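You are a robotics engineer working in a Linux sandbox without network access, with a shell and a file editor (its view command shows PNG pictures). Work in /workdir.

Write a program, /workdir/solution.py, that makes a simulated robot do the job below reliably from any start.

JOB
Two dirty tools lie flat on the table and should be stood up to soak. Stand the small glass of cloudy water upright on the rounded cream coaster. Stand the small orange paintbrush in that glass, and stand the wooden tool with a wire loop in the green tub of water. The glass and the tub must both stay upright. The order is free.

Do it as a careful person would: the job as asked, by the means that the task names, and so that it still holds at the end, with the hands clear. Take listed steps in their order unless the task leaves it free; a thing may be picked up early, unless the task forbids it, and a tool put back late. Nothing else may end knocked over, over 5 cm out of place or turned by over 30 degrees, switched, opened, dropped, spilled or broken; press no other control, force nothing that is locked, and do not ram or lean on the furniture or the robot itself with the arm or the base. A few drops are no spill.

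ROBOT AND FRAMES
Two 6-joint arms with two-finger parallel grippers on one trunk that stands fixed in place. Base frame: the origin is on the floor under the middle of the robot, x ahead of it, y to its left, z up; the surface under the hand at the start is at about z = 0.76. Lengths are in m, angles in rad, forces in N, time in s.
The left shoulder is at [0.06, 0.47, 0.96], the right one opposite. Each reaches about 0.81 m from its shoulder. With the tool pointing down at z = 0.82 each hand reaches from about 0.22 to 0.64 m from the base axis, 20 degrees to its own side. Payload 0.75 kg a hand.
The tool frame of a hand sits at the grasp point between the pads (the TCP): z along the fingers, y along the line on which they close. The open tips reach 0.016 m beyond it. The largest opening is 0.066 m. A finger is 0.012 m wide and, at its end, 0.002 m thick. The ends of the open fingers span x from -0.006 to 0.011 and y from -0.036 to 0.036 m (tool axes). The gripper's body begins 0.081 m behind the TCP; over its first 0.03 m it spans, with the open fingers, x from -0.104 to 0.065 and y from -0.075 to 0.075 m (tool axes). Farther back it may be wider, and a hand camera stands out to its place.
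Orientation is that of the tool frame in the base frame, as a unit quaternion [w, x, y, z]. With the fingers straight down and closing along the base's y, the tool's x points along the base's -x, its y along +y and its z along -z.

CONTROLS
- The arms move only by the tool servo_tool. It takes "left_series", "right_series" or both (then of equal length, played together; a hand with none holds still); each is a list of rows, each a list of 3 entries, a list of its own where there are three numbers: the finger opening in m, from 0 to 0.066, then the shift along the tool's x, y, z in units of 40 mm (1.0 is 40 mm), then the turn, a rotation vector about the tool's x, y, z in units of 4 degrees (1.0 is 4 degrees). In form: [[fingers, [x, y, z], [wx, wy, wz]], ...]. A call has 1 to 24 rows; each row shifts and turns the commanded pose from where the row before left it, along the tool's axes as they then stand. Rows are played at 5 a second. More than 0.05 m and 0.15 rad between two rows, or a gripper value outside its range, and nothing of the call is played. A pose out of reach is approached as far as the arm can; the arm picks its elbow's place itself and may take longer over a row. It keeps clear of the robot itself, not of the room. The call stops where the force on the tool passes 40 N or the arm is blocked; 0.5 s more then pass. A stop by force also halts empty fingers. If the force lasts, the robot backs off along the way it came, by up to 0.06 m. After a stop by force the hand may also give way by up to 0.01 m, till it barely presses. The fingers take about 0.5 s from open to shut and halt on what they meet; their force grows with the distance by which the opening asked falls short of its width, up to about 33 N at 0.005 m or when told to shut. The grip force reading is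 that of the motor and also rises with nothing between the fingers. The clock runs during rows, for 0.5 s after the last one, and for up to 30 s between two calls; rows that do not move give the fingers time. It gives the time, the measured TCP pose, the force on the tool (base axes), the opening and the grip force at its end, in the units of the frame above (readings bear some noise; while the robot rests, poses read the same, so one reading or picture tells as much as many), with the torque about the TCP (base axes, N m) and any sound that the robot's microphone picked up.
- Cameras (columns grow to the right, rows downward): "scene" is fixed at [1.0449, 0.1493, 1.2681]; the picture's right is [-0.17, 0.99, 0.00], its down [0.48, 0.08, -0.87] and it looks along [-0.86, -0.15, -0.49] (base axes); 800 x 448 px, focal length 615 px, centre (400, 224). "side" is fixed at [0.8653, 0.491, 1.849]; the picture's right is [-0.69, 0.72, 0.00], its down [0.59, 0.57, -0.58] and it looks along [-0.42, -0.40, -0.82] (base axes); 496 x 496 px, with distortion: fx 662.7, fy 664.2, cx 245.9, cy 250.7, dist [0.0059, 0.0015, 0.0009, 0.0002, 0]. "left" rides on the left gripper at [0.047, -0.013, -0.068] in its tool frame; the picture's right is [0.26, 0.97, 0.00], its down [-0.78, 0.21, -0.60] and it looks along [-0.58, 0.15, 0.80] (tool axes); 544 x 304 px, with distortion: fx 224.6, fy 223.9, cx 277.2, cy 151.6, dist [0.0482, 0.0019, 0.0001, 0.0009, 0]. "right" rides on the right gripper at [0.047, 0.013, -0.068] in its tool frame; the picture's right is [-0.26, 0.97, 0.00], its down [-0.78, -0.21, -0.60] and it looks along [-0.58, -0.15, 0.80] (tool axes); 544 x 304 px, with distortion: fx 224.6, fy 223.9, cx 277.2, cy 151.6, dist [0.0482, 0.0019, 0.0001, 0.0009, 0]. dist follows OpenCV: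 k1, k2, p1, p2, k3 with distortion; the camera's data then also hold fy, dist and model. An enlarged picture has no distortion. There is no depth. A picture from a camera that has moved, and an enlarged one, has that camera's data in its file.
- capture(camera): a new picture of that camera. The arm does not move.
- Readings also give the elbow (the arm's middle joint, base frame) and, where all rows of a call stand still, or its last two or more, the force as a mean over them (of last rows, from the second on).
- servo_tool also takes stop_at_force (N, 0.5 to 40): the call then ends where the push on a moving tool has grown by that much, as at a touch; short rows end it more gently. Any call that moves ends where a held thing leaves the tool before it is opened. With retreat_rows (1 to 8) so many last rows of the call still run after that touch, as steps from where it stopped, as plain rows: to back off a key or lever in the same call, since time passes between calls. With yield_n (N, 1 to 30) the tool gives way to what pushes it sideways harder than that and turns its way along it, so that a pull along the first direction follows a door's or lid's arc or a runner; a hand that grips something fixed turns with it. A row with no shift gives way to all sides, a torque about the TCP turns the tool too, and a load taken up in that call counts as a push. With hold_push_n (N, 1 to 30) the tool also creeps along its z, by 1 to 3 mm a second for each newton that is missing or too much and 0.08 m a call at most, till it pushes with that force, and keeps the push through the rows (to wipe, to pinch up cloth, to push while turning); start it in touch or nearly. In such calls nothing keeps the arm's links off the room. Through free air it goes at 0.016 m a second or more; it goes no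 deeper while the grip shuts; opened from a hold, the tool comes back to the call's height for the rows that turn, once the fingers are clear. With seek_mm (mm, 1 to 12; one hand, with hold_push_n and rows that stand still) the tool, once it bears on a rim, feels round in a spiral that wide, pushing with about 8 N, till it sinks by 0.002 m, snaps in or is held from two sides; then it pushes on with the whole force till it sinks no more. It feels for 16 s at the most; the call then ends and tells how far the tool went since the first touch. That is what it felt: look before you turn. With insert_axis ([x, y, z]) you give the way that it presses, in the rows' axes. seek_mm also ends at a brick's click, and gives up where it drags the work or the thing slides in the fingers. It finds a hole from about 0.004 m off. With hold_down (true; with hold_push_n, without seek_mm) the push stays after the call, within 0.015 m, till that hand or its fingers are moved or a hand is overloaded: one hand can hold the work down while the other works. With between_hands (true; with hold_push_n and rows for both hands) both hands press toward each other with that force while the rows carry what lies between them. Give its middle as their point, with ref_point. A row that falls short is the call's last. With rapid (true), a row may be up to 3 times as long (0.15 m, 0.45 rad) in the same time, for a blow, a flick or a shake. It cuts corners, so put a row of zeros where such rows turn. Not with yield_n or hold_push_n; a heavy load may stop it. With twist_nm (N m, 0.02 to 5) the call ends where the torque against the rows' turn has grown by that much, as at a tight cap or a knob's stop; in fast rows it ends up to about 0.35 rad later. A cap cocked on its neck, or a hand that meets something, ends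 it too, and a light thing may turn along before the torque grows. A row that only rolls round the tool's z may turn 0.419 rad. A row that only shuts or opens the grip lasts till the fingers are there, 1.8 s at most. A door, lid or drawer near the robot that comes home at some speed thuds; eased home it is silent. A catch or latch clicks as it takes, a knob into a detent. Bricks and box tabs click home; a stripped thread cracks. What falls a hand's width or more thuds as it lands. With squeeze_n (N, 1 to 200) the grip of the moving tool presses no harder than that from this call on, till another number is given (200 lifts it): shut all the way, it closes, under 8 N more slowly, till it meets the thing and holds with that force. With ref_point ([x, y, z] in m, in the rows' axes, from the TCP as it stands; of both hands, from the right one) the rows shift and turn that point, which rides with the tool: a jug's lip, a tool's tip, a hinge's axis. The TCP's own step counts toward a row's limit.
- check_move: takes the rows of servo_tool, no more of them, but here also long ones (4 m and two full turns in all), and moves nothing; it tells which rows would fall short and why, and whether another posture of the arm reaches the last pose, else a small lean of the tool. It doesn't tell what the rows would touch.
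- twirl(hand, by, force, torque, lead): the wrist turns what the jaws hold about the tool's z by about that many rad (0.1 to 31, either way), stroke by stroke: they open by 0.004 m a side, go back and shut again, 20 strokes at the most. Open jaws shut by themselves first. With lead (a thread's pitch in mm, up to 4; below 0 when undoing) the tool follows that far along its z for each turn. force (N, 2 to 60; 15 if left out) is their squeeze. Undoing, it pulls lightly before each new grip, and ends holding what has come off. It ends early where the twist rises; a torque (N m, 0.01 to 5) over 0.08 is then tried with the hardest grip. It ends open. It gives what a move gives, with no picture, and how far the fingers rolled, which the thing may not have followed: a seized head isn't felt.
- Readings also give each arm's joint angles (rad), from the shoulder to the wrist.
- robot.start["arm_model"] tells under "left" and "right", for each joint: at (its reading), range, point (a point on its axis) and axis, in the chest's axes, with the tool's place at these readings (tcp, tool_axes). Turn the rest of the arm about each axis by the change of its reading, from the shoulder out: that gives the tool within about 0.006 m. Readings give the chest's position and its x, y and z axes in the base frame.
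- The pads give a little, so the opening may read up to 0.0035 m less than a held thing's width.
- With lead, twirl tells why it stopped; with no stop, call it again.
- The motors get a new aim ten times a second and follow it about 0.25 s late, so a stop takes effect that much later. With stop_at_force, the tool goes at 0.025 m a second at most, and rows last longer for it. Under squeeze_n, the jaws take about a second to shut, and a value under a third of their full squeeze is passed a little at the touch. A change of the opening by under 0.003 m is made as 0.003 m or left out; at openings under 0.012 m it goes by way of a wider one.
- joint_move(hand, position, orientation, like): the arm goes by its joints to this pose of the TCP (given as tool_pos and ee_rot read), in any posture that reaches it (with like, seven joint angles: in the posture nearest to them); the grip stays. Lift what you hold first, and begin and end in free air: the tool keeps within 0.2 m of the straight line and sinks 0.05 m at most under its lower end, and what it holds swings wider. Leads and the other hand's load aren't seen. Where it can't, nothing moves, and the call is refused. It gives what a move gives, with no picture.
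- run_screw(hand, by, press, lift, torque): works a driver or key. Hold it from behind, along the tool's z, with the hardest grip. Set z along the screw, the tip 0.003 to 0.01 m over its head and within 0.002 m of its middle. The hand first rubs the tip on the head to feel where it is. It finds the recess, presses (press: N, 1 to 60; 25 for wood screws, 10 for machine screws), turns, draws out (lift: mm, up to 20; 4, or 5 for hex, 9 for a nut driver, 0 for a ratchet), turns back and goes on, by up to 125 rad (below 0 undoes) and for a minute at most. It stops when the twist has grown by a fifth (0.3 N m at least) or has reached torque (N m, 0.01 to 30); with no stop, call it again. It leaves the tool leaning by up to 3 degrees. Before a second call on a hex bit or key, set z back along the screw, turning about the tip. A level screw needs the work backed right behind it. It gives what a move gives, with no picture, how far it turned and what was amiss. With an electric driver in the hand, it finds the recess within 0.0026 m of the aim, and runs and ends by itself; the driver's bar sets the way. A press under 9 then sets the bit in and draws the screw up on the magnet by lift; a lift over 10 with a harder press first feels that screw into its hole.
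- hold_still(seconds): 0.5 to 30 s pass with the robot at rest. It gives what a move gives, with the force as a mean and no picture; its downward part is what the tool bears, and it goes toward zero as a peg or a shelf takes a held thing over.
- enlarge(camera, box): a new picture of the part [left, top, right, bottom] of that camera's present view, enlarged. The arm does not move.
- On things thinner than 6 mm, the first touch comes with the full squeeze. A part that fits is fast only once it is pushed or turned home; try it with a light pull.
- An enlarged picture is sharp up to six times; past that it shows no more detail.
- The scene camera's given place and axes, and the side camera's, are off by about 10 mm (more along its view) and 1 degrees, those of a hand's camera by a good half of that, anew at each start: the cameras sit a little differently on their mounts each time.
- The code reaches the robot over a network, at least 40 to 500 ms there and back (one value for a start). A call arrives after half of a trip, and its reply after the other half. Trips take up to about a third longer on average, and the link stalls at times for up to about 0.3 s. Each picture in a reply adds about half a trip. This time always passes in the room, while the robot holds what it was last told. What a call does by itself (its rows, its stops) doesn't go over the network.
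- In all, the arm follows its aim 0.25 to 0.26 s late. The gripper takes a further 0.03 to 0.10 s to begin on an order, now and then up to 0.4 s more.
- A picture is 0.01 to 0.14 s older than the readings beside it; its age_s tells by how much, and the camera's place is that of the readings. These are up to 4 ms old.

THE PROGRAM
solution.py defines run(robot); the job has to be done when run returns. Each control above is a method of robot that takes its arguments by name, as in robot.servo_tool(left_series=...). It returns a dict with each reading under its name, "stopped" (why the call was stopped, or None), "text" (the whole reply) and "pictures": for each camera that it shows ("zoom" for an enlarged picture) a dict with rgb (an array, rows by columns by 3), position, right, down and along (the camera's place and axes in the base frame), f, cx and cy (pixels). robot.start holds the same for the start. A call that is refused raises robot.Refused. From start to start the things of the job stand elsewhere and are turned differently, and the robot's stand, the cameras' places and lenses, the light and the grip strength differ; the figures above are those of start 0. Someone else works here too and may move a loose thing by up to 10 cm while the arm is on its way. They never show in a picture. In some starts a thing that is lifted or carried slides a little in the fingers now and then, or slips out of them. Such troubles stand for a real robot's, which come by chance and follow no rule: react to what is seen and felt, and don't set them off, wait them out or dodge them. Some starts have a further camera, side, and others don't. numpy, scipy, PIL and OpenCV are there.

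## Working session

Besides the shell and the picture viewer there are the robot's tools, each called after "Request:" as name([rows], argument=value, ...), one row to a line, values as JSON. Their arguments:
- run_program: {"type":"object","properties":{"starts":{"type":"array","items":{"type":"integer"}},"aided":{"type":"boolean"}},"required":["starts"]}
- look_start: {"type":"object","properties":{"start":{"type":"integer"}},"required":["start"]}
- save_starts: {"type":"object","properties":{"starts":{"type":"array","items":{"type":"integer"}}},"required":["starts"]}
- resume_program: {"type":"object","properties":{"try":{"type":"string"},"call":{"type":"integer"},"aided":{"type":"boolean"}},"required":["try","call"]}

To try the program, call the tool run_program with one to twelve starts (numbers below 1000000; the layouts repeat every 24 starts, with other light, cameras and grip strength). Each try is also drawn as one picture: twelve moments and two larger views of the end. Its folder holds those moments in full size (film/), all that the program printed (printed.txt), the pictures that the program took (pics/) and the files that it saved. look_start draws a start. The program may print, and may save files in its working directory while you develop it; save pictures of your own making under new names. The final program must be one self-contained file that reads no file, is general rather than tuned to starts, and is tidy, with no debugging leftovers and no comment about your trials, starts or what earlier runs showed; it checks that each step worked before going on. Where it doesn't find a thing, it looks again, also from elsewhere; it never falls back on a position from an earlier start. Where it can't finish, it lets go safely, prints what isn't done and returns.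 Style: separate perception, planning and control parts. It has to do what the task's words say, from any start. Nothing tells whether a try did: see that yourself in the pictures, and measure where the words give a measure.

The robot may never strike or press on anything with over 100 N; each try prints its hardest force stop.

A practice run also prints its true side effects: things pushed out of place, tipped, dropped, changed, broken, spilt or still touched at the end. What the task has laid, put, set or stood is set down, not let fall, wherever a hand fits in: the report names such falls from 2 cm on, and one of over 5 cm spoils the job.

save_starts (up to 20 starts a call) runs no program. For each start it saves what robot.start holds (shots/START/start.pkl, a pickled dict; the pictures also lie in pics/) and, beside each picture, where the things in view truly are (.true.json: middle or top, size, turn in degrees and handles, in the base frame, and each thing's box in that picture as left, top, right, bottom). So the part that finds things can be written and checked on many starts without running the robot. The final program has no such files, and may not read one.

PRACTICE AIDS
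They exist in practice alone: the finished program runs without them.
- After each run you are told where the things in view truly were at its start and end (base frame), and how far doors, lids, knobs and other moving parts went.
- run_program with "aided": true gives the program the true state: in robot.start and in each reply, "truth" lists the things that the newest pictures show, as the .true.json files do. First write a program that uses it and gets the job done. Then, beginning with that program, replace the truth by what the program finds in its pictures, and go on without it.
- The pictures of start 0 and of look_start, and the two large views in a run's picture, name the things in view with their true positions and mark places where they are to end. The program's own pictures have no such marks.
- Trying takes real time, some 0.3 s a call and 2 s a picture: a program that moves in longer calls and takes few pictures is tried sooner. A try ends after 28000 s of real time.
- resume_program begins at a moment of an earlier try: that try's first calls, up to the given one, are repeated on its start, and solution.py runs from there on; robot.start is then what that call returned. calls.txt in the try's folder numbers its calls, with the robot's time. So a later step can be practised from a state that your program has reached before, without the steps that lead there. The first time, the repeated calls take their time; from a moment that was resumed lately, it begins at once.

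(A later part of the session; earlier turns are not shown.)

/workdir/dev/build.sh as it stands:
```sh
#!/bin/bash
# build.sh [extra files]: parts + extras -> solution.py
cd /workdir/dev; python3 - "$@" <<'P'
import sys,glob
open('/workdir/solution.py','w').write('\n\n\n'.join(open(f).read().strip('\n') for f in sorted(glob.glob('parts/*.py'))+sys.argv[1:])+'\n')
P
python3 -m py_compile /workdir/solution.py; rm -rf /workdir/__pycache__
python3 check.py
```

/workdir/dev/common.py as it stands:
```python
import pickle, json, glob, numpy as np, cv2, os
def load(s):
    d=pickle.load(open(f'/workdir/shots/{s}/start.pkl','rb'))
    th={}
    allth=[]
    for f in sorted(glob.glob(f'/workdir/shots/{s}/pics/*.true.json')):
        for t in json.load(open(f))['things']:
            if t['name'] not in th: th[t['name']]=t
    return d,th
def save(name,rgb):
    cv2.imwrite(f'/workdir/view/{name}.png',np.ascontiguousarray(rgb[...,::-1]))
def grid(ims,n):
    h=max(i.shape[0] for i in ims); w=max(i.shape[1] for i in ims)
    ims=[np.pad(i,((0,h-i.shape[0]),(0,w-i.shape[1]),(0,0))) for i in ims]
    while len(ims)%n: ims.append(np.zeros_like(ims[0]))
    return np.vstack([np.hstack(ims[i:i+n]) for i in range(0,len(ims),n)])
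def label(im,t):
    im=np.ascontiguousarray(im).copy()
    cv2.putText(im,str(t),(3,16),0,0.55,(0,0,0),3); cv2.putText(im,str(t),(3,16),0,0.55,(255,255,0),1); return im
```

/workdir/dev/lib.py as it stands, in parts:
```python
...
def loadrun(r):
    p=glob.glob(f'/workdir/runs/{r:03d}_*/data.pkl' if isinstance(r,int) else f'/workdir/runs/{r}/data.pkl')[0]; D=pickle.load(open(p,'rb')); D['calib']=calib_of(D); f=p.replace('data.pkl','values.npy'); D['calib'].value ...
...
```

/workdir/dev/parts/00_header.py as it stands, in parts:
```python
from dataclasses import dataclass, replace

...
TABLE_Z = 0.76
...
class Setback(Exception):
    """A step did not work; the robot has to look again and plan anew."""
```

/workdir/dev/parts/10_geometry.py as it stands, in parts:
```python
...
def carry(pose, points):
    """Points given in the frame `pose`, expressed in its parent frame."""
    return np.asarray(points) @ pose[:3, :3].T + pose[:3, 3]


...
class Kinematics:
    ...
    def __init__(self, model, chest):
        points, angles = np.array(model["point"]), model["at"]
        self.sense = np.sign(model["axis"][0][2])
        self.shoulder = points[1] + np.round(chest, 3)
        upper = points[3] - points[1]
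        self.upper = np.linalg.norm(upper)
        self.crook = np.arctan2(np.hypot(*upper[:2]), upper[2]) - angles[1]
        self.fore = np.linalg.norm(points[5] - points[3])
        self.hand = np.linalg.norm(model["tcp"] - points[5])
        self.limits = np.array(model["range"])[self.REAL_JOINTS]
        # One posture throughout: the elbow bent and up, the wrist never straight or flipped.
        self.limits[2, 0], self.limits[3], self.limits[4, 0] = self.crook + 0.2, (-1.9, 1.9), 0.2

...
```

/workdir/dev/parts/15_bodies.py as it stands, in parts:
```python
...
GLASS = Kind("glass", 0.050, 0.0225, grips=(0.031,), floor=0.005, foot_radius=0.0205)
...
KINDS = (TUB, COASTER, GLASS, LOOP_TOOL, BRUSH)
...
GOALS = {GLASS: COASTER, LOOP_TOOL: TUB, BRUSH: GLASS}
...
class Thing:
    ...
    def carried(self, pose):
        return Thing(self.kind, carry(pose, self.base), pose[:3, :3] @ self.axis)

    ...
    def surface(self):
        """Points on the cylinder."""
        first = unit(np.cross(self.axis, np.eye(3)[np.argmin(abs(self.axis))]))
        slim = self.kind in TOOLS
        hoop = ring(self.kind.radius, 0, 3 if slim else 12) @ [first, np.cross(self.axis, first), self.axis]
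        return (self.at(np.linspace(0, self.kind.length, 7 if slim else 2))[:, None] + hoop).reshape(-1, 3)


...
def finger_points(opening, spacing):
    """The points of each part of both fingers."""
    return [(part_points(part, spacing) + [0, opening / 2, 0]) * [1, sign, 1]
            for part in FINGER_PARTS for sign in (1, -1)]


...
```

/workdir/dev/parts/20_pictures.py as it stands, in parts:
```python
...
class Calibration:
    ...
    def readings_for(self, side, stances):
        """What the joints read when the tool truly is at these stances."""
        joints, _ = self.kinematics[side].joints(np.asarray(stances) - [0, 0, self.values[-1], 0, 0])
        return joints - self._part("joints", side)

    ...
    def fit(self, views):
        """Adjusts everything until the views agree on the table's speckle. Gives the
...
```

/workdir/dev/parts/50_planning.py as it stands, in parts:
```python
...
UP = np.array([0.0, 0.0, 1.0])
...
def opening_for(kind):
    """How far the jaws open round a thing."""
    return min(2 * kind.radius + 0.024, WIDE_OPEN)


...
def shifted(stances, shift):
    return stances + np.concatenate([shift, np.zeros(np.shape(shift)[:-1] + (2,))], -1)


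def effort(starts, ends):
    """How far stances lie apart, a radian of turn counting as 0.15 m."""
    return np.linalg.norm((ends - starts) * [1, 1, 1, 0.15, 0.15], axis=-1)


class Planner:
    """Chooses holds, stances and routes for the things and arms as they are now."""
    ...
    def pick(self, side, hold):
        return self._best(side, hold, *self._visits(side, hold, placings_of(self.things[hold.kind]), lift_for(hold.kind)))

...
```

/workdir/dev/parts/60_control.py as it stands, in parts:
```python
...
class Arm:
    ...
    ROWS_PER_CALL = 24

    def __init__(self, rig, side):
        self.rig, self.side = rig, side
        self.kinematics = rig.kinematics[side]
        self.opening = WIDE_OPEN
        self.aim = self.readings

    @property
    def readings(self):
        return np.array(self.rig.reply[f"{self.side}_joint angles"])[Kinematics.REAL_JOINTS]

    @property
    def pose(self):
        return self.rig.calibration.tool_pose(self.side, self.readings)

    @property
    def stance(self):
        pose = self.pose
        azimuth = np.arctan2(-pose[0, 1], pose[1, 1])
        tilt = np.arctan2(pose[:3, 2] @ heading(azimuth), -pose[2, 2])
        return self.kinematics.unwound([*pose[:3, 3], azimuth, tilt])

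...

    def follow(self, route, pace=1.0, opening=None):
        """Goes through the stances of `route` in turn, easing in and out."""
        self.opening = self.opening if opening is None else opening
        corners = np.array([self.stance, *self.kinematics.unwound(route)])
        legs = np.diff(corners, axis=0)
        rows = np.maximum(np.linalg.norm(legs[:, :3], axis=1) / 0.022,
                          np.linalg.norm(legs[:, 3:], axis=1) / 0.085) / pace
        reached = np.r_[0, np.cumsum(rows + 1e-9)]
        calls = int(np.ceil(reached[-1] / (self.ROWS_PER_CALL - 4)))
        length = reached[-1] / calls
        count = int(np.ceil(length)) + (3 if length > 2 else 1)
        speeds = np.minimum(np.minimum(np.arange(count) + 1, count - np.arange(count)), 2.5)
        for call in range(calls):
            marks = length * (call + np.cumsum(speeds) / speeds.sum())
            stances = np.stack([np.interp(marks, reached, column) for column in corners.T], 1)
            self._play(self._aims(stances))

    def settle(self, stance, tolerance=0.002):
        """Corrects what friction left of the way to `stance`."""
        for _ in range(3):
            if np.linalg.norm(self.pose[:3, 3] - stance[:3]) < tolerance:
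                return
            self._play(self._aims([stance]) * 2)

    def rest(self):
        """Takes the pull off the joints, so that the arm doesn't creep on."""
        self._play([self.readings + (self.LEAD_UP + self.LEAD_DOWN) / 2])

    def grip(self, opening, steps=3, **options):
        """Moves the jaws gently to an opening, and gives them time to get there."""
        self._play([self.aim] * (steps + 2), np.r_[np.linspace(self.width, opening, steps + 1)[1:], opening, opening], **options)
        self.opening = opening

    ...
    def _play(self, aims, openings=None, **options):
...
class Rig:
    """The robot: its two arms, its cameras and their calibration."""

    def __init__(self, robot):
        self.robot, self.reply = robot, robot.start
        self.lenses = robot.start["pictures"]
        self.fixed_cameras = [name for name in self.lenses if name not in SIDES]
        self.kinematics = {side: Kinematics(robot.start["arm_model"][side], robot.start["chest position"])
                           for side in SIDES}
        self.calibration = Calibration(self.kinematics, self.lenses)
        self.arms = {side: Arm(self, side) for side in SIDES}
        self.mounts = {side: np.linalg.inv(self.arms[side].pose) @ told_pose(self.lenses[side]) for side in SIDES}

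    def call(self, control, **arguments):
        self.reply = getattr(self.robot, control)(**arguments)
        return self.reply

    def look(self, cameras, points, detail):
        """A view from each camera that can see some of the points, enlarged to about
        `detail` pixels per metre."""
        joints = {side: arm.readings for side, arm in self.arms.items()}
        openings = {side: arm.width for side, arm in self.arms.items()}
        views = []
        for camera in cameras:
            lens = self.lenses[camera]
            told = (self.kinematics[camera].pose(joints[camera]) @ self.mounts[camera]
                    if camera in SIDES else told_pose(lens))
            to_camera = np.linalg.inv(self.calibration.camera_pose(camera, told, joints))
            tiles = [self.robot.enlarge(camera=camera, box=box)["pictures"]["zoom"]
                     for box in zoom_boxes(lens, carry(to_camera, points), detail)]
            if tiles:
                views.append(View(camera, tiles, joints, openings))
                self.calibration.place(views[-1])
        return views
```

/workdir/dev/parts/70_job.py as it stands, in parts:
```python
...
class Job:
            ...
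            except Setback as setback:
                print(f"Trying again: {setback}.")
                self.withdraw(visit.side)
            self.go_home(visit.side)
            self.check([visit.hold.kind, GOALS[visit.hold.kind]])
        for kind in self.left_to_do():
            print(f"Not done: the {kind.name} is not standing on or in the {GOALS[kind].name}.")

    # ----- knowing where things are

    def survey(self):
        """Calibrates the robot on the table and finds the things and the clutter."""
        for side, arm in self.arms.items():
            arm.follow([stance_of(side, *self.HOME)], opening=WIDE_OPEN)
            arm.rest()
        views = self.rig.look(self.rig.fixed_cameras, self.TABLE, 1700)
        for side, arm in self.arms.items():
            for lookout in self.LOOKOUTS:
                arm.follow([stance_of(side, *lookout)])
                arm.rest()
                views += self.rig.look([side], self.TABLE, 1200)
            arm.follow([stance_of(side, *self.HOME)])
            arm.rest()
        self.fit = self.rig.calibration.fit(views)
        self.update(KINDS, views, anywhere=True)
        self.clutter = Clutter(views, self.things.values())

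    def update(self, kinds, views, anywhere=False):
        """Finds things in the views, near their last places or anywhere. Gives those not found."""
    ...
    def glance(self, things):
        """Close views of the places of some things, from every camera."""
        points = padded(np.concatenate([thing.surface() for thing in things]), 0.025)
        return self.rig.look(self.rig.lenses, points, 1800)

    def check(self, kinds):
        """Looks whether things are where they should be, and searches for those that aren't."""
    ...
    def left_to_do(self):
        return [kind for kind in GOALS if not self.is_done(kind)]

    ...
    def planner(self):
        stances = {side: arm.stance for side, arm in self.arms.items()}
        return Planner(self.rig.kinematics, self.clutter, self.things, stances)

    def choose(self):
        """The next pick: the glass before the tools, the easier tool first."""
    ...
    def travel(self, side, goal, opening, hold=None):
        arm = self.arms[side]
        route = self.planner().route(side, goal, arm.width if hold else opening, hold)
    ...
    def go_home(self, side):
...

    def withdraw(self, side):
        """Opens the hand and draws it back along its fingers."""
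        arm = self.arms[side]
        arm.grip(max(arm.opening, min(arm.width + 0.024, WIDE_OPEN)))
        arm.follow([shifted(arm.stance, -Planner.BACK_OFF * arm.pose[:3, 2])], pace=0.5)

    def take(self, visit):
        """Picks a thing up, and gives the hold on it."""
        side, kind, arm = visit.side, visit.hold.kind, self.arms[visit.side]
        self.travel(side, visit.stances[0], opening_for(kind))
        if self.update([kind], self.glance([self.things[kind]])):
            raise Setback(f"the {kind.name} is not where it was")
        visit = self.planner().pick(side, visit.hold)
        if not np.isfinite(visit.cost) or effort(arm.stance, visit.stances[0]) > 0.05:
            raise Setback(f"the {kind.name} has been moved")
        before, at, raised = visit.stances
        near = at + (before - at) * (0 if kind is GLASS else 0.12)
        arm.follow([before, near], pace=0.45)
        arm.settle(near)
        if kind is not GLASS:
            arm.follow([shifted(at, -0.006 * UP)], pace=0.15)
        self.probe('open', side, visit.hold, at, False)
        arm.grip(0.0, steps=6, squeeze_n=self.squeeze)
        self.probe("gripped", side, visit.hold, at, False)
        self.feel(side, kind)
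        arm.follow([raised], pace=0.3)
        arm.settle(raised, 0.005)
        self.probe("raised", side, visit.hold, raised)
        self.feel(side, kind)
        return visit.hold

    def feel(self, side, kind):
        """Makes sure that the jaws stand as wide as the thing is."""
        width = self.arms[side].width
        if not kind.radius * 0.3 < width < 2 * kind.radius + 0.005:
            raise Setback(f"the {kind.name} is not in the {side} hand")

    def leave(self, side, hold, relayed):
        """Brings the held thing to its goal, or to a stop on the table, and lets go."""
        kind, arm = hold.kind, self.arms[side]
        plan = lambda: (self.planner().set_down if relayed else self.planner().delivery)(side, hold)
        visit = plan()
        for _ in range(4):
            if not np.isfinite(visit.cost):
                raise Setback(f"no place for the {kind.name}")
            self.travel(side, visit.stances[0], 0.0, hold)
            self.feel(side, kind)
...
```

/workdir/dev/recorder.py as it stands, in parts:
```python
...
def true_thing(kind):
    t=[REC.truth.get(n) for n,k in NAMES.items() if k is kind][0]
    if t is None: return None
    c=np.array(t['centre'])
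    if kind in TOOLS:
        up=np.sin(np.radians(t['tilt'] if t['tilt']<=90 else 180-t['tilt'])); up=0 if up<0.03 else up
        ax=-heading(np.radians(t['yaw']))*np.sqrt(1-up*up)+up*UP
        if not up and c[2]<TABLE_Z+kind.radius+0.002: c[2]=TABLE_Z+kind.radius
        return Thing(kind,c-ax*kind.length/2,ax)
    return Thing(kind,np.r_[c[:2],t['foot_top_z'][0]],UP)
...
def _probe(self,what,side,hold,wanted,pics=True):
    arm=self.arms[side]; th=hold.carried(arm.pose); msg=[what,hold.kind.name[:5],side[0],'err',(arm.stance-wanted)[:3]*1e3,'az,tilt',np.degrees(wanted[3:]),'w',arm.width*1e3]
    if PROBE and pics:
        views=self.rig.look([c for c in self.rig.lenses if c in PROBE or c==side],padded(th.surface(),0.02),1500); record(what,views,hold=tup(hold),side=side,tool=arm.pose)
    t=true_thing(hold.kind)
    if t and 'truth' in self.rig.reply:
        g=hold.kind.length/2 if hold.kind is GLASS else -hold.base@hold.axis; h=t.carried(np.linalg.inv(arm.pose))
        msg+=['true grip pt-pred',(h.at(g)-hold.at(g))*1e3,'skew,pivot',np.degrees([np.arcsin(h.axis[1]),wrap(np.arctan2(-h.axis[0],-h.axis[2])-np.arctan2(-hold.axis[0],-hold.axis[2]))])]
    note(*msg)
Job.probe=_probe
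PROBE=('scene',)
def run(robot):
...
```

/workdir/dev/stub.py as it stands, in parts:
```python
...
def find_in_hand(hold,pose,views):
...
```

View /workdir/view/b1.png

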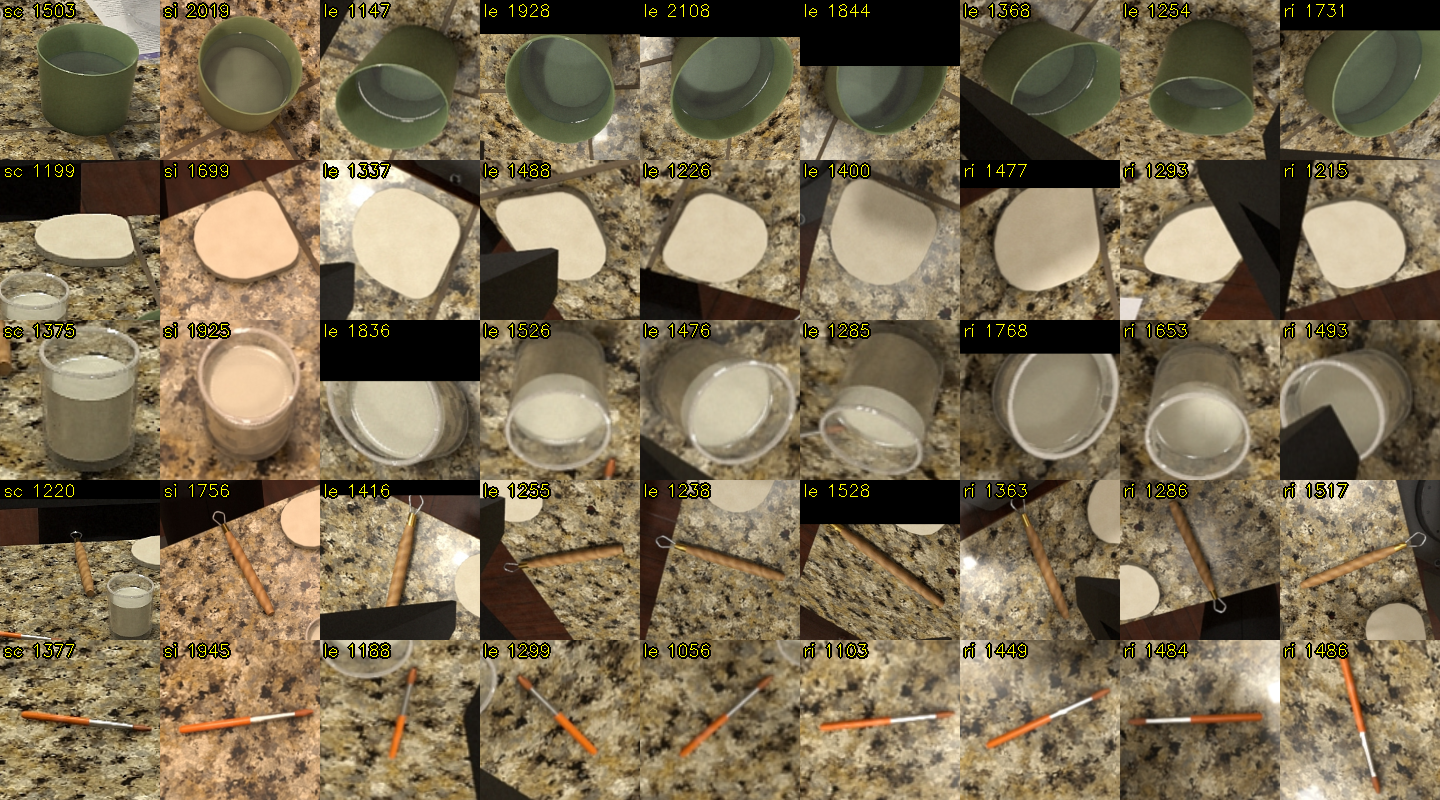

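```bash
cd /workdir/dev; cat e5.py; ls /workdir/runs; tail -n 40 /workdir/runs/011*/notes.txt | cut -c1-150 | head -70; python3 - <<'E'
from lib import *
D=loadrun('010_start1')
for l in (D['looks'][0],D['looks'][-1]):
  for n in ('small paintbrush','wire loop tool'): print({k:v for k,v in l['truth'][n].items() if k not in('box','name')})
print(D['events'][40][3].keys()); print(D['events'][40][3]['text'][:900])
E
```

```text
def run(robot):
    import pickle
    robot=Recorder(robot); rig=Rig(robot); rig.calibration.values=pickle.load(open('/workdir/runs/010_start0/data.pkl','rb'))['values'] if False else np.array(VALUES)
    try:
      for side,spots in (('right',[(0.28,-0.125,0,0),(0.40,-0.02,30,8),(0.47,-0.2,100,-8)]),('left',[(0.42,0.05,-60,0),(0.39,-0.03,-150,-8)])):
        arm=rig.arms[side]
        for x,y,az,tilt in spots:
            t=np.radians(tilt); at=np.array([x,y,TABLE_Z+FINGERTIP*np.cos(t)+0.005*abs(np.sin(t)),np.radians(az),t])
            arm.follow([shifted(at,0.16*UP)],opening=0.03); arm.follow([shifted(at,0.06*UP)]); arm.rest(); arm.follow([shifted(at,0.008*UP)],pace=0.45)
            zs=[];fs=[]; z=lambda:(arm.pose[2,3]-at[2])*1e3; f=lambda:rig.reply[side+'_ft_force'][2]
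            dq=rig.calibration.readings_for(side,shifted(at,-0.001*UP))-rig.calibration.readings_for(side,at)
            zs.append(z()); fs.append(f()); stalls=0
            for i in range(22):
                arm._play([arm.aim+dq]); zs.append(z()); fs.append(f())
                stalls=stalls+1 if zs[-2]-zs[-1]<0.3 and zs[-1]<3 else 0
                if stalls==2: break
            note(side,'z',np.array(zs)); note('   f',np.array(fs).round(0)); note('   lead',(arm.aim-arm.readings)*1e3,'dq',dq*1e3,'xy',(arm.stance-at)[:2]*1e3)
            arm.rest(); a=[z(),f()]; rig.call('hold_still',seconds=1); a+=[z(),f()]
            p=arm.pose[:3,3]; arm.grip(0.008,steps=6); note('   rest',np.array(a),'closing drift',(arm.pose[:3,3]-p)*1e3,'w',arm.width*1e3)
            zs=[];fs=[]
            for i in range(14):
                arm._play([arm.aim-dq]); zs.append(z()); fs.append(f())
                if zs[-1]>zs[0]+2.5: break
            note('   up z',np.array(zs),'f',np.array(fs).round(0),'lead',(arm.aim-arm.readings)*1e3)
            arm.follow([shifted(at,0.16*UP)])
        arm.follow([stance_of(side,*Job.HOME)])
    finally: open('notes.txt','w').write('\n'.join(NOTES)+'\n')
003_start0
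004_start0
004_start2
004_start4
005_start1
006_start3
007_start3
008_start3
009_start0
009_start1
009_start2
009_start4
009_start5
009_start6
010_start0
010_start1
010_start2
010_start4
011_start0
[15 18s] right z [ 9.4  7.7  6.5  3.7  3.7  3.5  1.8  1.8  0.6 -0.2 -0.2 -0.2]
[15 18s]    f [ 6.  4.  6.  5.  5.  5.  5.  4.  6. 11. 10. 14.]
[15 18s]    lead [-0.3 19.9 -0.9 -4.3 -5.6  1.9] dq [ 0.   2.4  0.2 -0.  -2.5  0. ] xy [-0.2 -1. ]
[18 22s]    rest [-0.2 -0.2  0.6  0. ] closing drift [0. 0. 0.] w 8.0
[30 33s]    up z [0.8 0.8 0.8 0.8 0.8 0.8 1.2 2.1 2.1 2.1 2.5 4.5] f [-2. -4. -5. -5. -6. -6. -7. -7. -9. -8. -9. -9.] lead [ -1.5 -24.8   2.9   2.   
[42 51s] right z [7.5 5.8 5.3 3.  3.1 1.5 1.5 1.5]
[42 51s]    f [5. 5. 5. 4. 4. 5. 6. 9.]
[42 51s]    lead [ 1.4 10.   6.7 -2.2 -6.9  6.4] dq [ 0.   1.8  0.2 -0.1 -1.9  0.2] xy [0.2 0.1]
[45 56s]    rest [1.5 0.2 2.3 1.2] closing drift [1.1 0.7 0.2] w 7.4
[59 68s]    up z [2.5 2.5 2.4 2.4 2.3 2.3 2.2 1.3 1.2 1.2 1.8 1.6 1.6 2.7] f [ 1. -2. -1. -2. -1. -3. -3. -4. -5. -4. -5. -6. -6. -6.] lead [ -1.5 -28
[74 90s] right z [ 4.5  4.5  3.9  3.9  2.9  1.8  1.8  0.3 -0.2 -0.2 -0.2]
[74 90s]    f [ 3.  4.  5.  4.  5.  5.  5.  5.  7.  9. 11.]
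[74 90s]    lead [ 0.2 15.5  1.4 -6.6 -7.1  8.3] dq [ 0.   1.9  0.2 -0.2 -2.1  0.3] xy [-1.4  0.7]
[77 95s]    rest [-0.2  3.7 -0.7  2.8] closing drift [-0.4 -0.1  0. ] w 8.5
[91 108s]    up z [-0.2 -0.3  0.7  0.7  0.7  0.7  0.8  0.8  0.8  0.8  1.3  1.4  1.4  2.4] f [-1. -1. -3. -2. -3. -3. -4. -4. -5. -6. -6. -6. -7. -7.] 
[104 130s] left z [7.6 7.6 5.4 4.2 3.1 0.4 0.4 0.4]
[104 130s]    f [4. 5. 5. 4. 5. 4. 4. 6.]
[104 130s]    lead [  2.    5.7  14.4  -1.9 -15.1   4.7] dq [ 0.   1.7  0.2  0.  -1.9  0. ] xy [-0.1  1. ]
[107 135s]    rest [ 0.4 -0.6  0.4  0.5] closing drift [ 0.4 -0.5  0.6] w 8.3
[121 148s]    up z [0.9 1.8 1.8 1.8 2.3 1.2 1.5 1.5 1.5 1.5 1.5 2.6 2.6 2.9] f [-1. -1. -2. -3. -3. -5. -3. -5. -5. -6. -5. -5. -6. -7.] lead [  0.5 -
[131 166s] left z [ 3.9  4.2  2.1  0.   0.  -0. ]
[131 166s]    f [3. 2. 3. 4. 4. 3.]
[131 166s]    lead [ -0.3 -12.2  39.3   5.2 -22.7   1.8] dq [ 0.   1.4  0.5 -0.  -1.9  0.3] xy [ 1.1 -0.1]
[134 172s]    rest [6.6 1.7 6.9 2.6] closing drift [-0.2  0.2 -1.8] w 8.5
[140 177s]    up z [5.1 1.5 1.8 2.7 7.5 7.8] f [ 2.  0. -0. -1.  0.  1.] lead [  0.5 -21.   37.    2.2 -17.1   1.4]
{'centre': [0.446, -0.124, 0.762], 'size': [0.087, 0.006, 0.005], 'yaw': 72.0, 'tilt': 0, 'foot_top_z': [0.76, 0.765], 'n': 98}
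{'centre': [0.306, -0.051, 0.766], 'size': [0.144, 0.014, 0.012], 'yaw': -179.0, 'tilt': 0, 'foot_top_z': [0.76, 0.772], 'n': 98}
{'centre': [0.287, 0.047, 0.81], 'size': [0.087, 0.006, 0.005], 'yaw': -46.0, 'tilt': 54, 'foot_top_z': [0.773, 0.847], 'n': 239}
{'centre': [0.571, 0.052, 0.827], 'size': [0.144, 0.014, 0.012], 'yaw': 150.0, 'tilt': 56, 'foot_top_z': [0.792, 0.863], 'n': 239}
dict_keys(['stopped', 'text', 'time', 'left_tool_pos', 'left_ee_rot', 'left_ft_force', 'left_torque', 'left_gripper_width', 'left_finger_force', 'left_joint angles', 'left_elbow', 'right_tool_pos', 'right_ee_rot', 'right_ft_force', 'right_torque', 'right_gripper_width', 'right_finger_force', 'right_joint angles', 'right_elbow', "right joints allow a turn about the tool's z of", 'chest position', 'chest axes'])
time: 139.0
left_tool_pos: [0.3265, 0.3824, 1.0621]
left_ee_rot: [0.235, 0.562, 0.775, -0.171]
left_ft_force: [1.1, 0.2, 0.0]
left_torque: [0.04, -0.02, 0.01]
left_gripper_width: 0.0661
left_finger_force: 0.1
left_joint angles: [-0.077, -0.414, 0.0, 2.086, 0.586, 1.354, -1.428]
left_elbow: [-0.0059, 0.4651, 1.2589]
right_tool_pos: [0.4447, -0.038, 0.852]
right_ee_rot: [0.059, -0.611, 0.787, 0.066]
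right_ft_force: [-7.7, -9.9, -1.4]
right_torque: [0.02, 0.09, 0.05]
right_gripper_width: 0.0661
right_finger_force: 0.1
right_joint angles: [0.805, 0.819, 0.0, 0.997, 0.12, 1.194, -0.555]
right_elbow: [0.24, -0.2829, 1.1211]
right joints allow a turn about the tool's z of: [3.491, -2.443]
chest position: [0.0001, 0.0, 0.9598]
chest axes: [[1.0, 0.0, 0.0], [0.0, 1.0, 0.0], [0.0, 0.0, 1.0]]
```

```bash
cd /workdir/dev; ls /workdir/runs/010_start1 /workdir/runs/010_start1/film; python3 - <<'E'
from lib import *
for r in ('008_start3','010_start0','010_start1','010_start2','010_start4'):
  D=loadrun(r); print(r); last=None
  for n,t,x in D['trace']:
    if x['name']=='wire loop tool':
        k=(tuple(x['centre']),x['yaw'],x['tilt'],tuple(x['foot_top_z']))
        if k!=last and x['foot_top_z'][1]>0.8 and x['foot_top_z'][0]<0.80: print('  ',n,round(t),k)
        last=k
  print('  tub',D['looks'][-1]['truth']['clay reclaim tub']['centre'])
E
tail -12 /workdir/runs/010_start1/notes.txt | cut -c1-200
```

```text
/workdir/runs/010_start1:
calls.txt
data.pkl
film
film.png
notes.txt
pics
printed.txt
solution.py
values.npy

/workdir/runs/010_start1/film:
00_0s.png
01_21s.png
02_44s.png
03_63s.png
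04_82s.png
05_105s.png
06_126s.png
07_161s.png
08_193s.png
09_232s.png
10_288s.png
11_332s.png
008_start3
   155 162 ((0.306, -0.047, 0.799), 19.0, 1, (0.792, 0.805))
   157 162 ((0.306, -0.047, 0.799), 19.0, 1, (0.793, 0.805))
   170 183 ((0.594, 0.14, 0.827), 160.0, 54, (0.765, 0.889))
   171 184 ((0.591, 0.14, 0.823), 159.0, 54, (0.761, 0.885))
   172 185 ((0.595, 0.141, 0.828), 158.0, 55, (0.766, 0.89))
   176 188 ((0.585, 0.134, 0.814), 176.0, 44, (0.76, 0.867))
  tub [0.565, 0.13, 0.793]
010_start0
  tub [0.551, 0.215, 0.793]
010_start1
   182 272 ((0.299, -0.047, 0.793), -180.0, 32, (0.783, 0.803))
   184 274 ((0.304, -0.053, 0.809), 180.0, 37, (0.799, 0.819))
   213 304 ((0.575, 0.049, 0.831), 151.0, 64, (0.788, 0.874))
   214 306 ((0.575, 0.047, 0.829), 150.0, 64, (0.786, 0.873))
   215 307 ((0.575, 0.048, 0.833), 150.0, 64, (0.79, 0.876))
   216 307 ((0.576, 0.048, 0.833), 150.0, 64, (0.79, 0.876))
   218 310 ((0.571, 0.052, 0.827), 150.0, 56, (0.792, 0.863))
  tub [0.545, 0.066, 0.793]
010_start2
   141 161 ((0.319, -0.133, 0.806), 47.0, 32, (0.797, 0.815))
   160 181 ((0.572, 0.067, 0.813), -100.0, 43, (0.76, 0.866))
  tub [0.565, 0.049, 0.793]
010_start4
   190 258 ((0.293, -0.118, 0.806), 54.0, 31, (0.797, 0.815))
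   191 259 ((0.297, -0.121, 0.806), 54.0, 30, (0.797, 0.815))
   194 266 ((0.364, -0.092, 0.807), -8.0, 30, (0.798, 0.816))
   195 270 ((0.387, -0.056, 0.805), -70.0, 30, (0.796, 0.814))
   196 271 ((0.388, -0.055, 0.806), -70.0, 30, (0.797, 0.815))
   197 271 ((0.388, -0.055, 0.806), -70.0, 30, (0.798, 0.815))
   200 271 ((0.388, -0.055, 0.807), -70.0, 30, (0.798, 0.815))
   201 277 ((0.352, -0.093, 0.804), -44.0, 60, (0.762, 0.846))
   202 278 ((0.352, -0.094, 0.804), -44.0, 60, (0.762, 0.846))
   205 278 ((0.352, -0.094, 0.804), -44.0, 60, (0.763, 0.846))
   206 278 ((0.352, -0.093, 0.804), -44.0, 60, (0.763, 0.846))
  tub [0.554, 0.142, 0.793]
[156 221s] in hand: true-pred [-0.8 -0.2 -0.3]
[161 229s] lowered paint r err [-0.1  0.3 -0.1] az,tilt [-47.1 -58.2] w 4.6 true grip pt-pred [0.6 0.4 0.9] skew,pivot [-1.1 -0.1]
[171 247s] find paintbrush shift [ 1.4 -2.8 -5.4]
[180 265s] open wire  l err [ 2.4 -1.5 -0.7] az,tilt [-179.   -8.] w 36.8 true grip pt-pred [-2.3 -1.6 -1. ] skew,pivot [ 0.4 -0.6]
[181 269s] gripped wire  l err [ 4.4 -2.2 -0.7] az,tilt [-179.   -8.] w 11.0 true grip pt-pred [ -5.9   2.5 -21.5] skew,pivot [ 1.6 29.4]
[186 274s] raised wire  l err [ 1.9 -0.7  3.7] az,tilt [-179.   -8.] w 11.0 true grip pt-pred [ -8.6   1.9 -25.9] skew,pivot [ 0.8 36.2]
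[194 282s] in hand: true-pred [-2.5  4.4  2.6]
[202 289s] in hand: true-pred [-0.   0.3 -0.1]
[210 295s] in hand: true-pred [ 0.9 -0.9  3.2]
[217 307s] lowered wire  l err [ 0.2  0.7 -0.7] az,tilt [-208.3  -35.9] w 9.6 true grip pt-pred [ 1.6  0.2 -1.2] skew,pivot [0.7 0.4]
[229 324s] find wire loop tool shift [-4.4  3.  -4. ]
[239 324s] end ({'scene': 1, 'side': 1, 'left': 7, 'right': 7}, np.float64(0.0007403343506647588)) [('glass', 0), ('clay ', 0), ('paint', 54), ('oop t', 56), ('eclai', 0)]
```

```bash
cd /workdir/dev; python3 - <<'E'
import re
def sub(f,a,b):
    s=open(f).read(); assert s.count(a)==1,(f,a,s.count(a)); s=s.replace(a,b); open(f,'w').write(s)
sub('parts/10_geometry.py','self.crook + 0.2, (-1.9','self.crook + 0.28, (-1.9')
sub('parts/60_control.py','''    def follow(self, route''','''    @property
    def support(self):
        """The upward force on the hand, with the joints' friction in it."""
        return self.rig.reply[f"{self.side}_ft_force"][2]

    def follow(self, route''')
sub('parts/60_control.py','''    def rest(self):''','''    def touch_down(self, stance):
        """Goes to just over `stance`, and on down by small steps until the hand or its load bears lightly."""
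        over = shifted(stance, 0.007 * UP)
        self.follow([over], pace=0.4)
        self.settle(over, 0.004)
        step = np.diff(self.rig.calibration.readings_for(self.side, [stance, shifted(stance, -0.0012 * UP)]), axis=0)[0]
        free = 4.0
        for _ in range(30):
            self._play([self.aim + step])
            height = self.pose[2, 3] - stance[2]
            if height < -0.006 or self.support > free + (4 if height < 0.003 else 12):
                break
            if height > 0.003:
                free = min(max(free, self.support), 8.0)
        self._play([self.aim - step])
        if height > 0.005:
            raise Setback(f"the {self.side} hand bears on something before it is down")

    def rest(self):''')
sub('parts/60_control.py','''        self.reply = getattr(self.robot, control)(**arguments)
        return self.reply''','''        try:
            self.reply = getattr(self.robot, control)(**arguments)
        except self.robot.Refused as refusal:
            raise Setback(f"a move was refused: {refusal}") from None
        return self.reply''')
s=open('parts/70_job.py').read()
a=s.index('    def __init__(self, robot):'); b=s.index('    # ----- knowing where')
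s=s[:a]+'''    def __init__(self, robot):
        self.rig = Rig(robot)
        self.arms = self.rig.arms
        self.things, self.clutter = {}, None
        self.hold = None

    def run(self):
        try:
            self.survey()
            for _ in range(self.MOST_ROUNDS):
                if not self.left_to_do():
                    self.check(KINDS)
                choice = self.choose()
                if choice is None:
                    break
                self.move(*choice)
        except Setback as setback:
            print(f"Giving up: {setback}.")
        for kind in self.left_to_do():
            print(f"Not done: the {kind.name} is not standing on or in the {GOALS[kind].name}.")

    def move(self, visit, relayed):
        """Takes one thing a stage toward its goal, and looks at the outcome."""
        side, kind = visit.side, visit.hold.kind
        try:
            self.take(visit)
            self.leave(side, relayed)
        except Setback as setback:
            print(f"Trying again: {setback}.")
            self.let_go(side)
        self.go_home(side)
        self.check([kind, GOALS[kind]])

'''+s[b:]
s=s.replace("self.fit = self.rig.calibration.fit(views)","self.fit = self.rig.calibration.fit(views)")
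a=s.index('    def withdraw(self'); b=s.index('def run(robot)')
s=s[:a]+'''    def take(self, visit):
        """Picks a thing up."""
        side, kind, arm = visit.side, visit.hold.kind, self.arms[visit.side]
        self.travel(side, visit.stances[0], opening_for(kind))
        if self.update([kind], self.glance([self.things[kind]])):
            raise Setback(f"the {kind.name} is not where it was")
        visit = self.planner().pick(side, visit.hold)
        if not np.isfinite(visit.cost) or effort(arm.stance, visit.stances[0]) > 0.05:
            raise Setback(f"the {kind.name} has been moved")
        before, at, raised = visit.stances
        arm.follow([before], pace=0.45)
        if kind is GLASS:
            arm.follow([at], pace=0.4)
            arm.settle(at)
        else:
            arm.touch_down(at)
        self.probe('open', side, visit.hold, at, False)
        arm.grip(0.0, steps=6)
        self.hold = visit.hold
        self.probe("gripped", side, visit.hold, at, False)
        self.feel(side)
        arm.follow([raised], pace=0.3)
        arm.settle(raised, 0.005)
        self.probe("raised", side, visit.hold, raised, False)
        self.watch_hold(side)

    def is_holding(self, side):
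        """Whether the jaws stand as wide as the thing that they should hold."""
        return bool(self.hold) and 0.6 * self.hold.kind.radius < self.arms[side].width < 2 * self.hold.kind.radius + 0.005

    def feel(self, side):
        if not self.is_holding(side):
            raise Setback(f"the {self.hold.kind.name} is not in the {side} hand")

    def watch_hold(self, side, others=()):
        """Measures how the held thing sits in the hand. Gives the views, which show the other things too."""
        self.feel(side)
        pose = self.arms[side].pose
        views = self.glance([self.hold.carried(pose), *others])
        self.hold = find_in_hand(self.hold, pose, views)
        return views

    def leave(self, side, on_table):
        """Brings the held thing to its goal, or to a stop on the table, and lets go."""
        kind, arm = self.hold.kind, self.arms[side]
        goals = [] if on_table else [GOALS[kind]]
        for attempt in range(6):
            visit = (self.planner().set_down if on_table else self.planner().delivery)(side, self.hold)
            if not np.isfinite(visit.cost):
                raise Setback(f"no place for the {kind.name}")
            if attempt and effort(arm.stance, visit.stances[0]) < 0.015:
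                break
            self.travel(side, visit.stances[0], 0.0, self.hold)
            views = self.watch_hold(side, [self.things[goal] for goal in goals])
            if self.update(goals, views):
                self.check(goals)
        above, at, after = visit.stances
        arm.settle(above)
        if on_table or kind is GLASS:
            arm.touch_down(at)
        else:
            arm.follow([at], pace=0.25)
            arm.settle(at)
        self.probe("lowered", side, self.hold, at)
        self.release(side)
        arm.follow([after], pace=0.4)

    def release(self, side):
        arm = self.arms[side]
        arm.grip(opening_for(self.hold.kind), steps=5)
        self.things[self.hold.kind], self.hold = self.hold.carried(arm.pose), None

    def let_go(self, side):
        """Sets down what the hand still holds, if need be right where it is, and draws the open hand back."""
        arm = self.arms[side]
        if self.is_holding(side):
            try:
                arm.follow([shifted(arm.stance, 0.03 * UP)], pace=0.3)
                return self.leave(side, on_table=True)
            except Setback:
                if self.is_holding(side):
                    self.lower_in_place(side)
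        if self.hold:
            self.release(side)
        arm.follow([shifted(arm.stance, -Planner.BACK_OFF * arm.pose[:3, 2])], pace=0.5)

    def lower_in_place(self, side):
        arm = self.arms[side]
        lowest = carry(arm.pose, np.concatenate([self.hold.surface(), *finger_points(arm.width, 0.02)]))[:, 2].min()
        with suppress(Setback):
            arm.touch_down(shifted(arm.stance, (TABLE_Z - lowest) * UP))


'''+s[b:]
open('parts/70_job.py','w').write(s)
sub('parts/00_header.py','from dataclasses','from contextlib import suppress\nfrom dataclasses')
sub('recorder.py',"""        up=np.sin(np.radians(t['tilt'] if t['tilt']<=90 else 180-t['tilt'])); up=0 if up<0.03 else up
""","""        el=np.radians(np.arange(0,90,0.25)); ext=np.ptp(t['foot_top_z']); w=t['size'][2]; tilt=np.radians(t['tilt'] if t['tilt']<=90 else 180-t['tilt'])
        roll=np.arccos(np.clip(np.cos(tilt)/np.cos(el),0,1)); model=kind.length*np.sin(el)+(w*np.cos(roll)+t['size'][1]*np.sin(roll))*np.cos(el)
        up=np.sin(el[np.argmin(abs(model-ext)+1e3*(el>tilt+0.01))]); up=0 if up<0.03 else up
""")
sub('recorder.py',"PROBE=('scene',)","PROBE=('scene','side','left','right')")
sub('recorder.py',"'w',arm.width*1e3]","'w',arm.width*1e3,'fz',arm.support]")
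E
./build.sh recorder.py stub.py; python3 - <<'E'
import sys; sys.path.insert(0,'/workdir/dev')
import os; os.chdir('/workdir/dev')
from lib import *
D=loadrun('010_start1')
for n,t,x in D['trace']:
    if x['name']=='wire loop tool' and n in(181,182,184,186,213,218): print(x['centre'],x['tilt'],x['foot_top_z'])
D=loadrun('010_start4')
for n,t,x in D['trace']:
    if x['name']=='small paintbrush' and x['foot_top_z'][1]>0.775: print(n,x['centre'],x['tilt'],x['foot_top_z'])
E
timeout 550 python3 p1.py $(seq 0 23) | cut -c1-170
```

```text
unused: ['stance_pose', '_time']
[0.307, -0.055, 0.765] 30 [0.756, 0.774]
[0.299, -0.047, 0.793] 32 [0.783, 0.803]
[0.304, -0.053, 0.809] 37 [0.799, 0.819]
[0.304, -0.053, 0.809] 37 [0.799, 0.819]
[0.575, 0.049, 0.831] 64 [0.788, 0.874]
[0.571, 0.052, 0.827] 56 [0.792, 0.863]
147 [0.405, -0.16, 0.8] 29 [0.796, 0.803]
148 [0.405, -0.16, 0.8] 29 [0.796, 0.803]
149 [0.405, -0.16, 0.8] 29 [0.796, 0.803]
150 [0.368, -0.067, 0.891] 38 [0.871, 0.911]
151 [0.286, 0.128, 0.884] 74 [0.843, 0.926]
152 [0.287, 0.127, 0.883] 73 [0.841, 0.924]
153 [0.287, 0.127, 0.883] 73 [0.841, 0.924]
154 [0.287, 0.127, 0.883] 73 [0.841, 0.924]
155 [0.287, 0.127, 0.883] 73 [0.841, 0.924]
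156 [0.287, 0.127, 0.883] 73 [0.841, 0.924]
157 [0.277, 0.122, 0.88] 70 [0.839, 0.92]
158 [0.277, 0.121, 0.878] 69 [0.838, 0.919]
159 [0.278, 0.121, 0.878] 69 [0.837, 0.918]
160 [0.278, 0.121, 0.878] 69 [0.837, 0.918]
161 [0.278, 0.121, 0.878] 69 [0.837, 0.918]
162 [0.278, 0.121, 0.878] 69 [0.837, 0.918]
163 [0.276, 0.124, 0.883] 70 [0.842, 0.924]
164 [0.275, 0.124, 0.818] 70 [0.778, 0.859]
165 [0.276, 0.122, 0.814] 70 [0.774, 0.855]
166 [0.274, 0.12, 0.814] 69 [0.773, 0.855]
167 [0.276, 0.122, 0.815] 70 [0.774, 0.856]
168 [0.276, 0.123, 0.815] 70 [0.774, 0.856]
169 [0.276, 0.123, 0.815] 70 [0.774, 0.856]
170 [0.278, 0.121, 0.81] 69 [0.772, 0.847]
171 [0.278, 0.121, 0.81] 69 [0.772, 0.847]
172 [0.278, 0.121, 0.81] 69 [0.772, 0.847]
173 [0.278, 0.121, 0.81] 69 [0.772, 0.847]
174 [0.278, 0.121, 0.81] 69 [0.772, 0.847]
175 [0.278, 0.121, 0.81] 69 [0.772, 0.847]
176 [0.278, 0.121, 0.81] 69 [0.772, 0.847]
177 [0.278, 0.121, 0.81] 69 [0.772, 0.847]
178 [0.278, 0.121, 0.81] 69 [0.772, 0.847]
179 [0.278, 0.121, 0.81] 69 [0.772, 0.847]
180 [0.278, 0.121, 0.81] 69 [0.772, 0.847]
181 [0.278, 0.121, 0.81] 69 [0.772, 0.847]
182 [0.278, 0.121, 0.81] 69 [0.772, 0.847]
183 [0.278, 0.121, 0.81] 69 [0.772, 0.847]
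184 [0.278, 0.121, 0.81] 69 [0.772, 0.847]
185 [0.278, 0.121, 0.81] 69 [0.772, 0.847]
186 [0.278, 0.121, 0.81] 69 [0.772, 0.847]
187 [0.278, 0.121, 0.81] 69 [0.772, 0.847]
188 [0.278, 0.121, 0.81] 69 [0.772, 0.847]
189 [0.278, 0.121, 0.81] 69 [0.772, 0.847]
190 [0.278, 0.121, 0.81] 69 [0.772, 0.847]
191 [0.278, 0.121, 0.81] 69 [0.772, 0.847]
192 [0.278, 0.121, 0.81] 69 [0.772, 0.847]
193 [0.278, 0.121, 0.81] 69 [0.772, 0.847]
194 [0.278, 0.121, 0.81] 69 [0.772, 0.847]
195 [0.278, 0.121, 0.81] 69 [0.772, 0.847]
196 [0.278, 0.121, 0.81] 69 [0.772, 0.847]
197 [0.278, 0.121, 0.81] 69 [0.772, 0.847]
198 [0.278, 0.121, 0.81] 69 [0.772, 0.847]
199 [0.278, 0.121, 0.81] 69 [0.772, 0.847]
200 [0.278, 0.121, 0.81] 69 [0.772, 0.847]
201 [0.278, 0.121, 0.81] 69 [0.772, 0.847]
202 [0.278, 0.121, 0.81] 69 [0.772, 0.847]
203 [0.278, 0.121, 0.81] 69 [0.772, 0.847]
204 [0.278, 0.121, 0.81] 69 [0.772, 0.847]
205 [0.278, 0.121, 0.81] 69 [0.772, 0.847]
206 [0.278, 0.121, 0.81] 69 [0.772, 0.847]
207 [0.278, 0.121, 0.81] 69 [0.772, 0.847]
208 [0.278, 0.121, 0.81] 69 [0.772, 0.847]
209 [0.278, 0.121, 0.81] 69 [0.772, 0.847]
210 [0.278, 0.121, 0.81] 69 [0.772, 0.847]
211 [0.278, 0.121, 0.81] 69 [0.772, 0.847]
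212 [0.278, 0.121, 0.81] 69 [0.772, 0.847]
213 [0.278, 0.121, 0.81] 69 [0.772, 0.847]
214 [0.278, 0.121, 0.81] 69 [0.772, 0.847]
215 [0.278, 0.121, 0.81] 69 [0.772, 0.847]
216 [0.278, 0.121, 0.81] 69 [0.772, 0.847]
217 [0.278, 0.121, 0.81] 69 [0.772, 0.847]
218 [0.278, 0.121, 0.81] 69 [0.772, 0.847]
219 [0.278, 0.121, 0.81] 69 [0.772, 0.847]
220 [0.278, 0.121, 0.81] 69 [0.772, 0.847]
221 [0.278, 0.121, 0.81] 69 [0.772, 0.847]
222 [0.278, 0.121, 0.81] 69 [0.772, 0.847]
223 [0.278, 0.121, 0.81] 69 [0.772, 0.847]
224 [0.278, 0.121, 0.81] 69 [0.772, 0.847]
225 [0.278, 0.121, 0.81] 69 [0.772, 0.847]
226 [0.278, 0.121, 0.81] 69 [0.772, 0.847]
227 [0.278, 0.121, 0.81] 69 [0.772, 0.847]
228 [0.278, 0.121, 0.81] 69 [0.772, 0.847]
229 [0.278, 0.121, 0.81] 69 [0.772, 0.847]
230 [0.278, 0.121, 0.81] 69 [0.772, 0.847]
231 [0.278, 0.121, 0.81] 69 [0.772, 0.847]
232 [0.278, 0.121, 0.81] 69 [0.772, 0.847]
233 [0.278, 0.121, 0.81] 69 [0.772, 0.847]
234 [0.278, 0.121, 0.81] 69 [0.772, 0.847]
235 [0.278, 0.121, 0.81] 69 [0.772, 0.847]
236 [0.278, 0.121, 0.81] 69 [0.772, 0.847]
0 glass r 0.9 t25>25 z0 | wire  r~ 3.1 t0>0 | wire  l 0.7 t8>-50 l-32 | paint r 1.0 t8>-59 l-23 4s
1 glass r 0.6 t11>11 z0 | wire  l 1.3 t-8>-63 l-35 | paint r 1.0 t8>-59 l-23 2s
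2 glass l 0.5 t4>4 z0 | wire  r 2.2 t-8>-69 l-29 | paint r 2.3 t8>72 l26 1s
3 glass r 0.9 t25>25 z0 | wire  l 0.9 t0>55 l35 | paint r 1.1 t8>-59 l-23 2s
4 glass r 0.8 t18>18 z0 | wire  r~ 2.9 t0>0 | wire  l 0.8 t-8>47 l35 | paint r 1.0 t-8>59 l23 6s
5 glass l 0.7 t18>18 z0 | wire  r 0.9 t-8>50 l32 | paint r~ 3.4 t8>8 | paint r 1.0 t-8>59 l23 8s
6 glass r 1.0 t32>32 z0 | wire  l 1.0 t0>55 l35 | paint r 1.0 t-8>59 l23 2s
7 glass r 0.8 t18>18 z0 | wire  r 2.9 t40>-76 l26 | paint r 1.0 t8>-59 l-23 2s
8 glass r 0.8 t18>18 z0 | wire  r 2.8 t40>-79 l29 | paint r 1.4 t0>67 l23 2s
9 glass r 0.8 t4>4 z0 | wire  r 2.5 t0>67 l23 | paint r 1.0 t8>-59 l-23 3s
10 glass l 0.7 t11>11 z0 | wire  l 1.0 t8>-47 l-35 | paint r 1.0 t-8>59 l23 2s
11 glass l 0.6 t-3>-3 z0 | wire  r 1.7 t-8>-66 l-32 | paint r 1.7 t8>75 l23 1s
12 glass r 0.9 t25>25 z0 | wire  l 1.4 t-8>-66 l-32 | paint l 1.4 t-16>51 l23 2s
13 glass r 0.8 t18>18 z0 | wire  r~ 3.0 t0>0 | wire  l 2.2 t-16>-71 l-35 | paint r 1.0 t-8>59 l23 5s
14 glass l 1.1 t32>32 z0 | wire  l 1.5 t-16>-71 l-35 | paint r 1.1 t8>-59 l-23 1s
15 glass r 1.0 t32>32 z0 | wire  r~ 3.2 t0>0 | wire  l 1.1 t-8>50 l32 | paint r 1.1 t16>-51 l-23 4s
16 glass l 1.5 t18>18 z0 | wire  l 0.9 t0>55 l35 | paint r 1.5 t8>-59 l-23 1s
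17 glass r 1.0 t25>25 z0 | wire  r~ 3.5 t0>0 | wire  l 1.3 t-24>34 l32 | paint r 1.7 t8>75 l23 3s
18 glass l 0.5 t-3>-3 z0 | wire  l 1.5 t-8>-63 l-35 | paint r~ 5.0 t32>32 | paint r 1.0 t-8>59 l23 8s
19 glass l 0.5 t4>4 z0 | wire  l 1.0 t16>-39 l-35 NOROUTE1 | paint r 1.1 t8>-59 l-23 1s
20 glass l 0.5 t-3>-3 z0 | wire  l 1.4 t-24>31 l35 NOROUTE1 | paint r~ 6.1 t24>24 | paint r 1.0 t-8>59 l23 8s
21 glass r 0.8 t18>18 z0 | wire  r 3.3 t40>-73 l23 | paint r 1.1 t8>-59 l-23 1s
22 glass l 3.2 t25>25 z0 | wire  r 2.0 t-8>-69 l-29 | paint r 1.0 t-8>59 l23 2s
23 glass r 1.2 t32>32 z0 | wire  r 3.3 t-32>81 l-23 | paint r 1.6 t16>-51 l-23 NOROUTE1 3s
```

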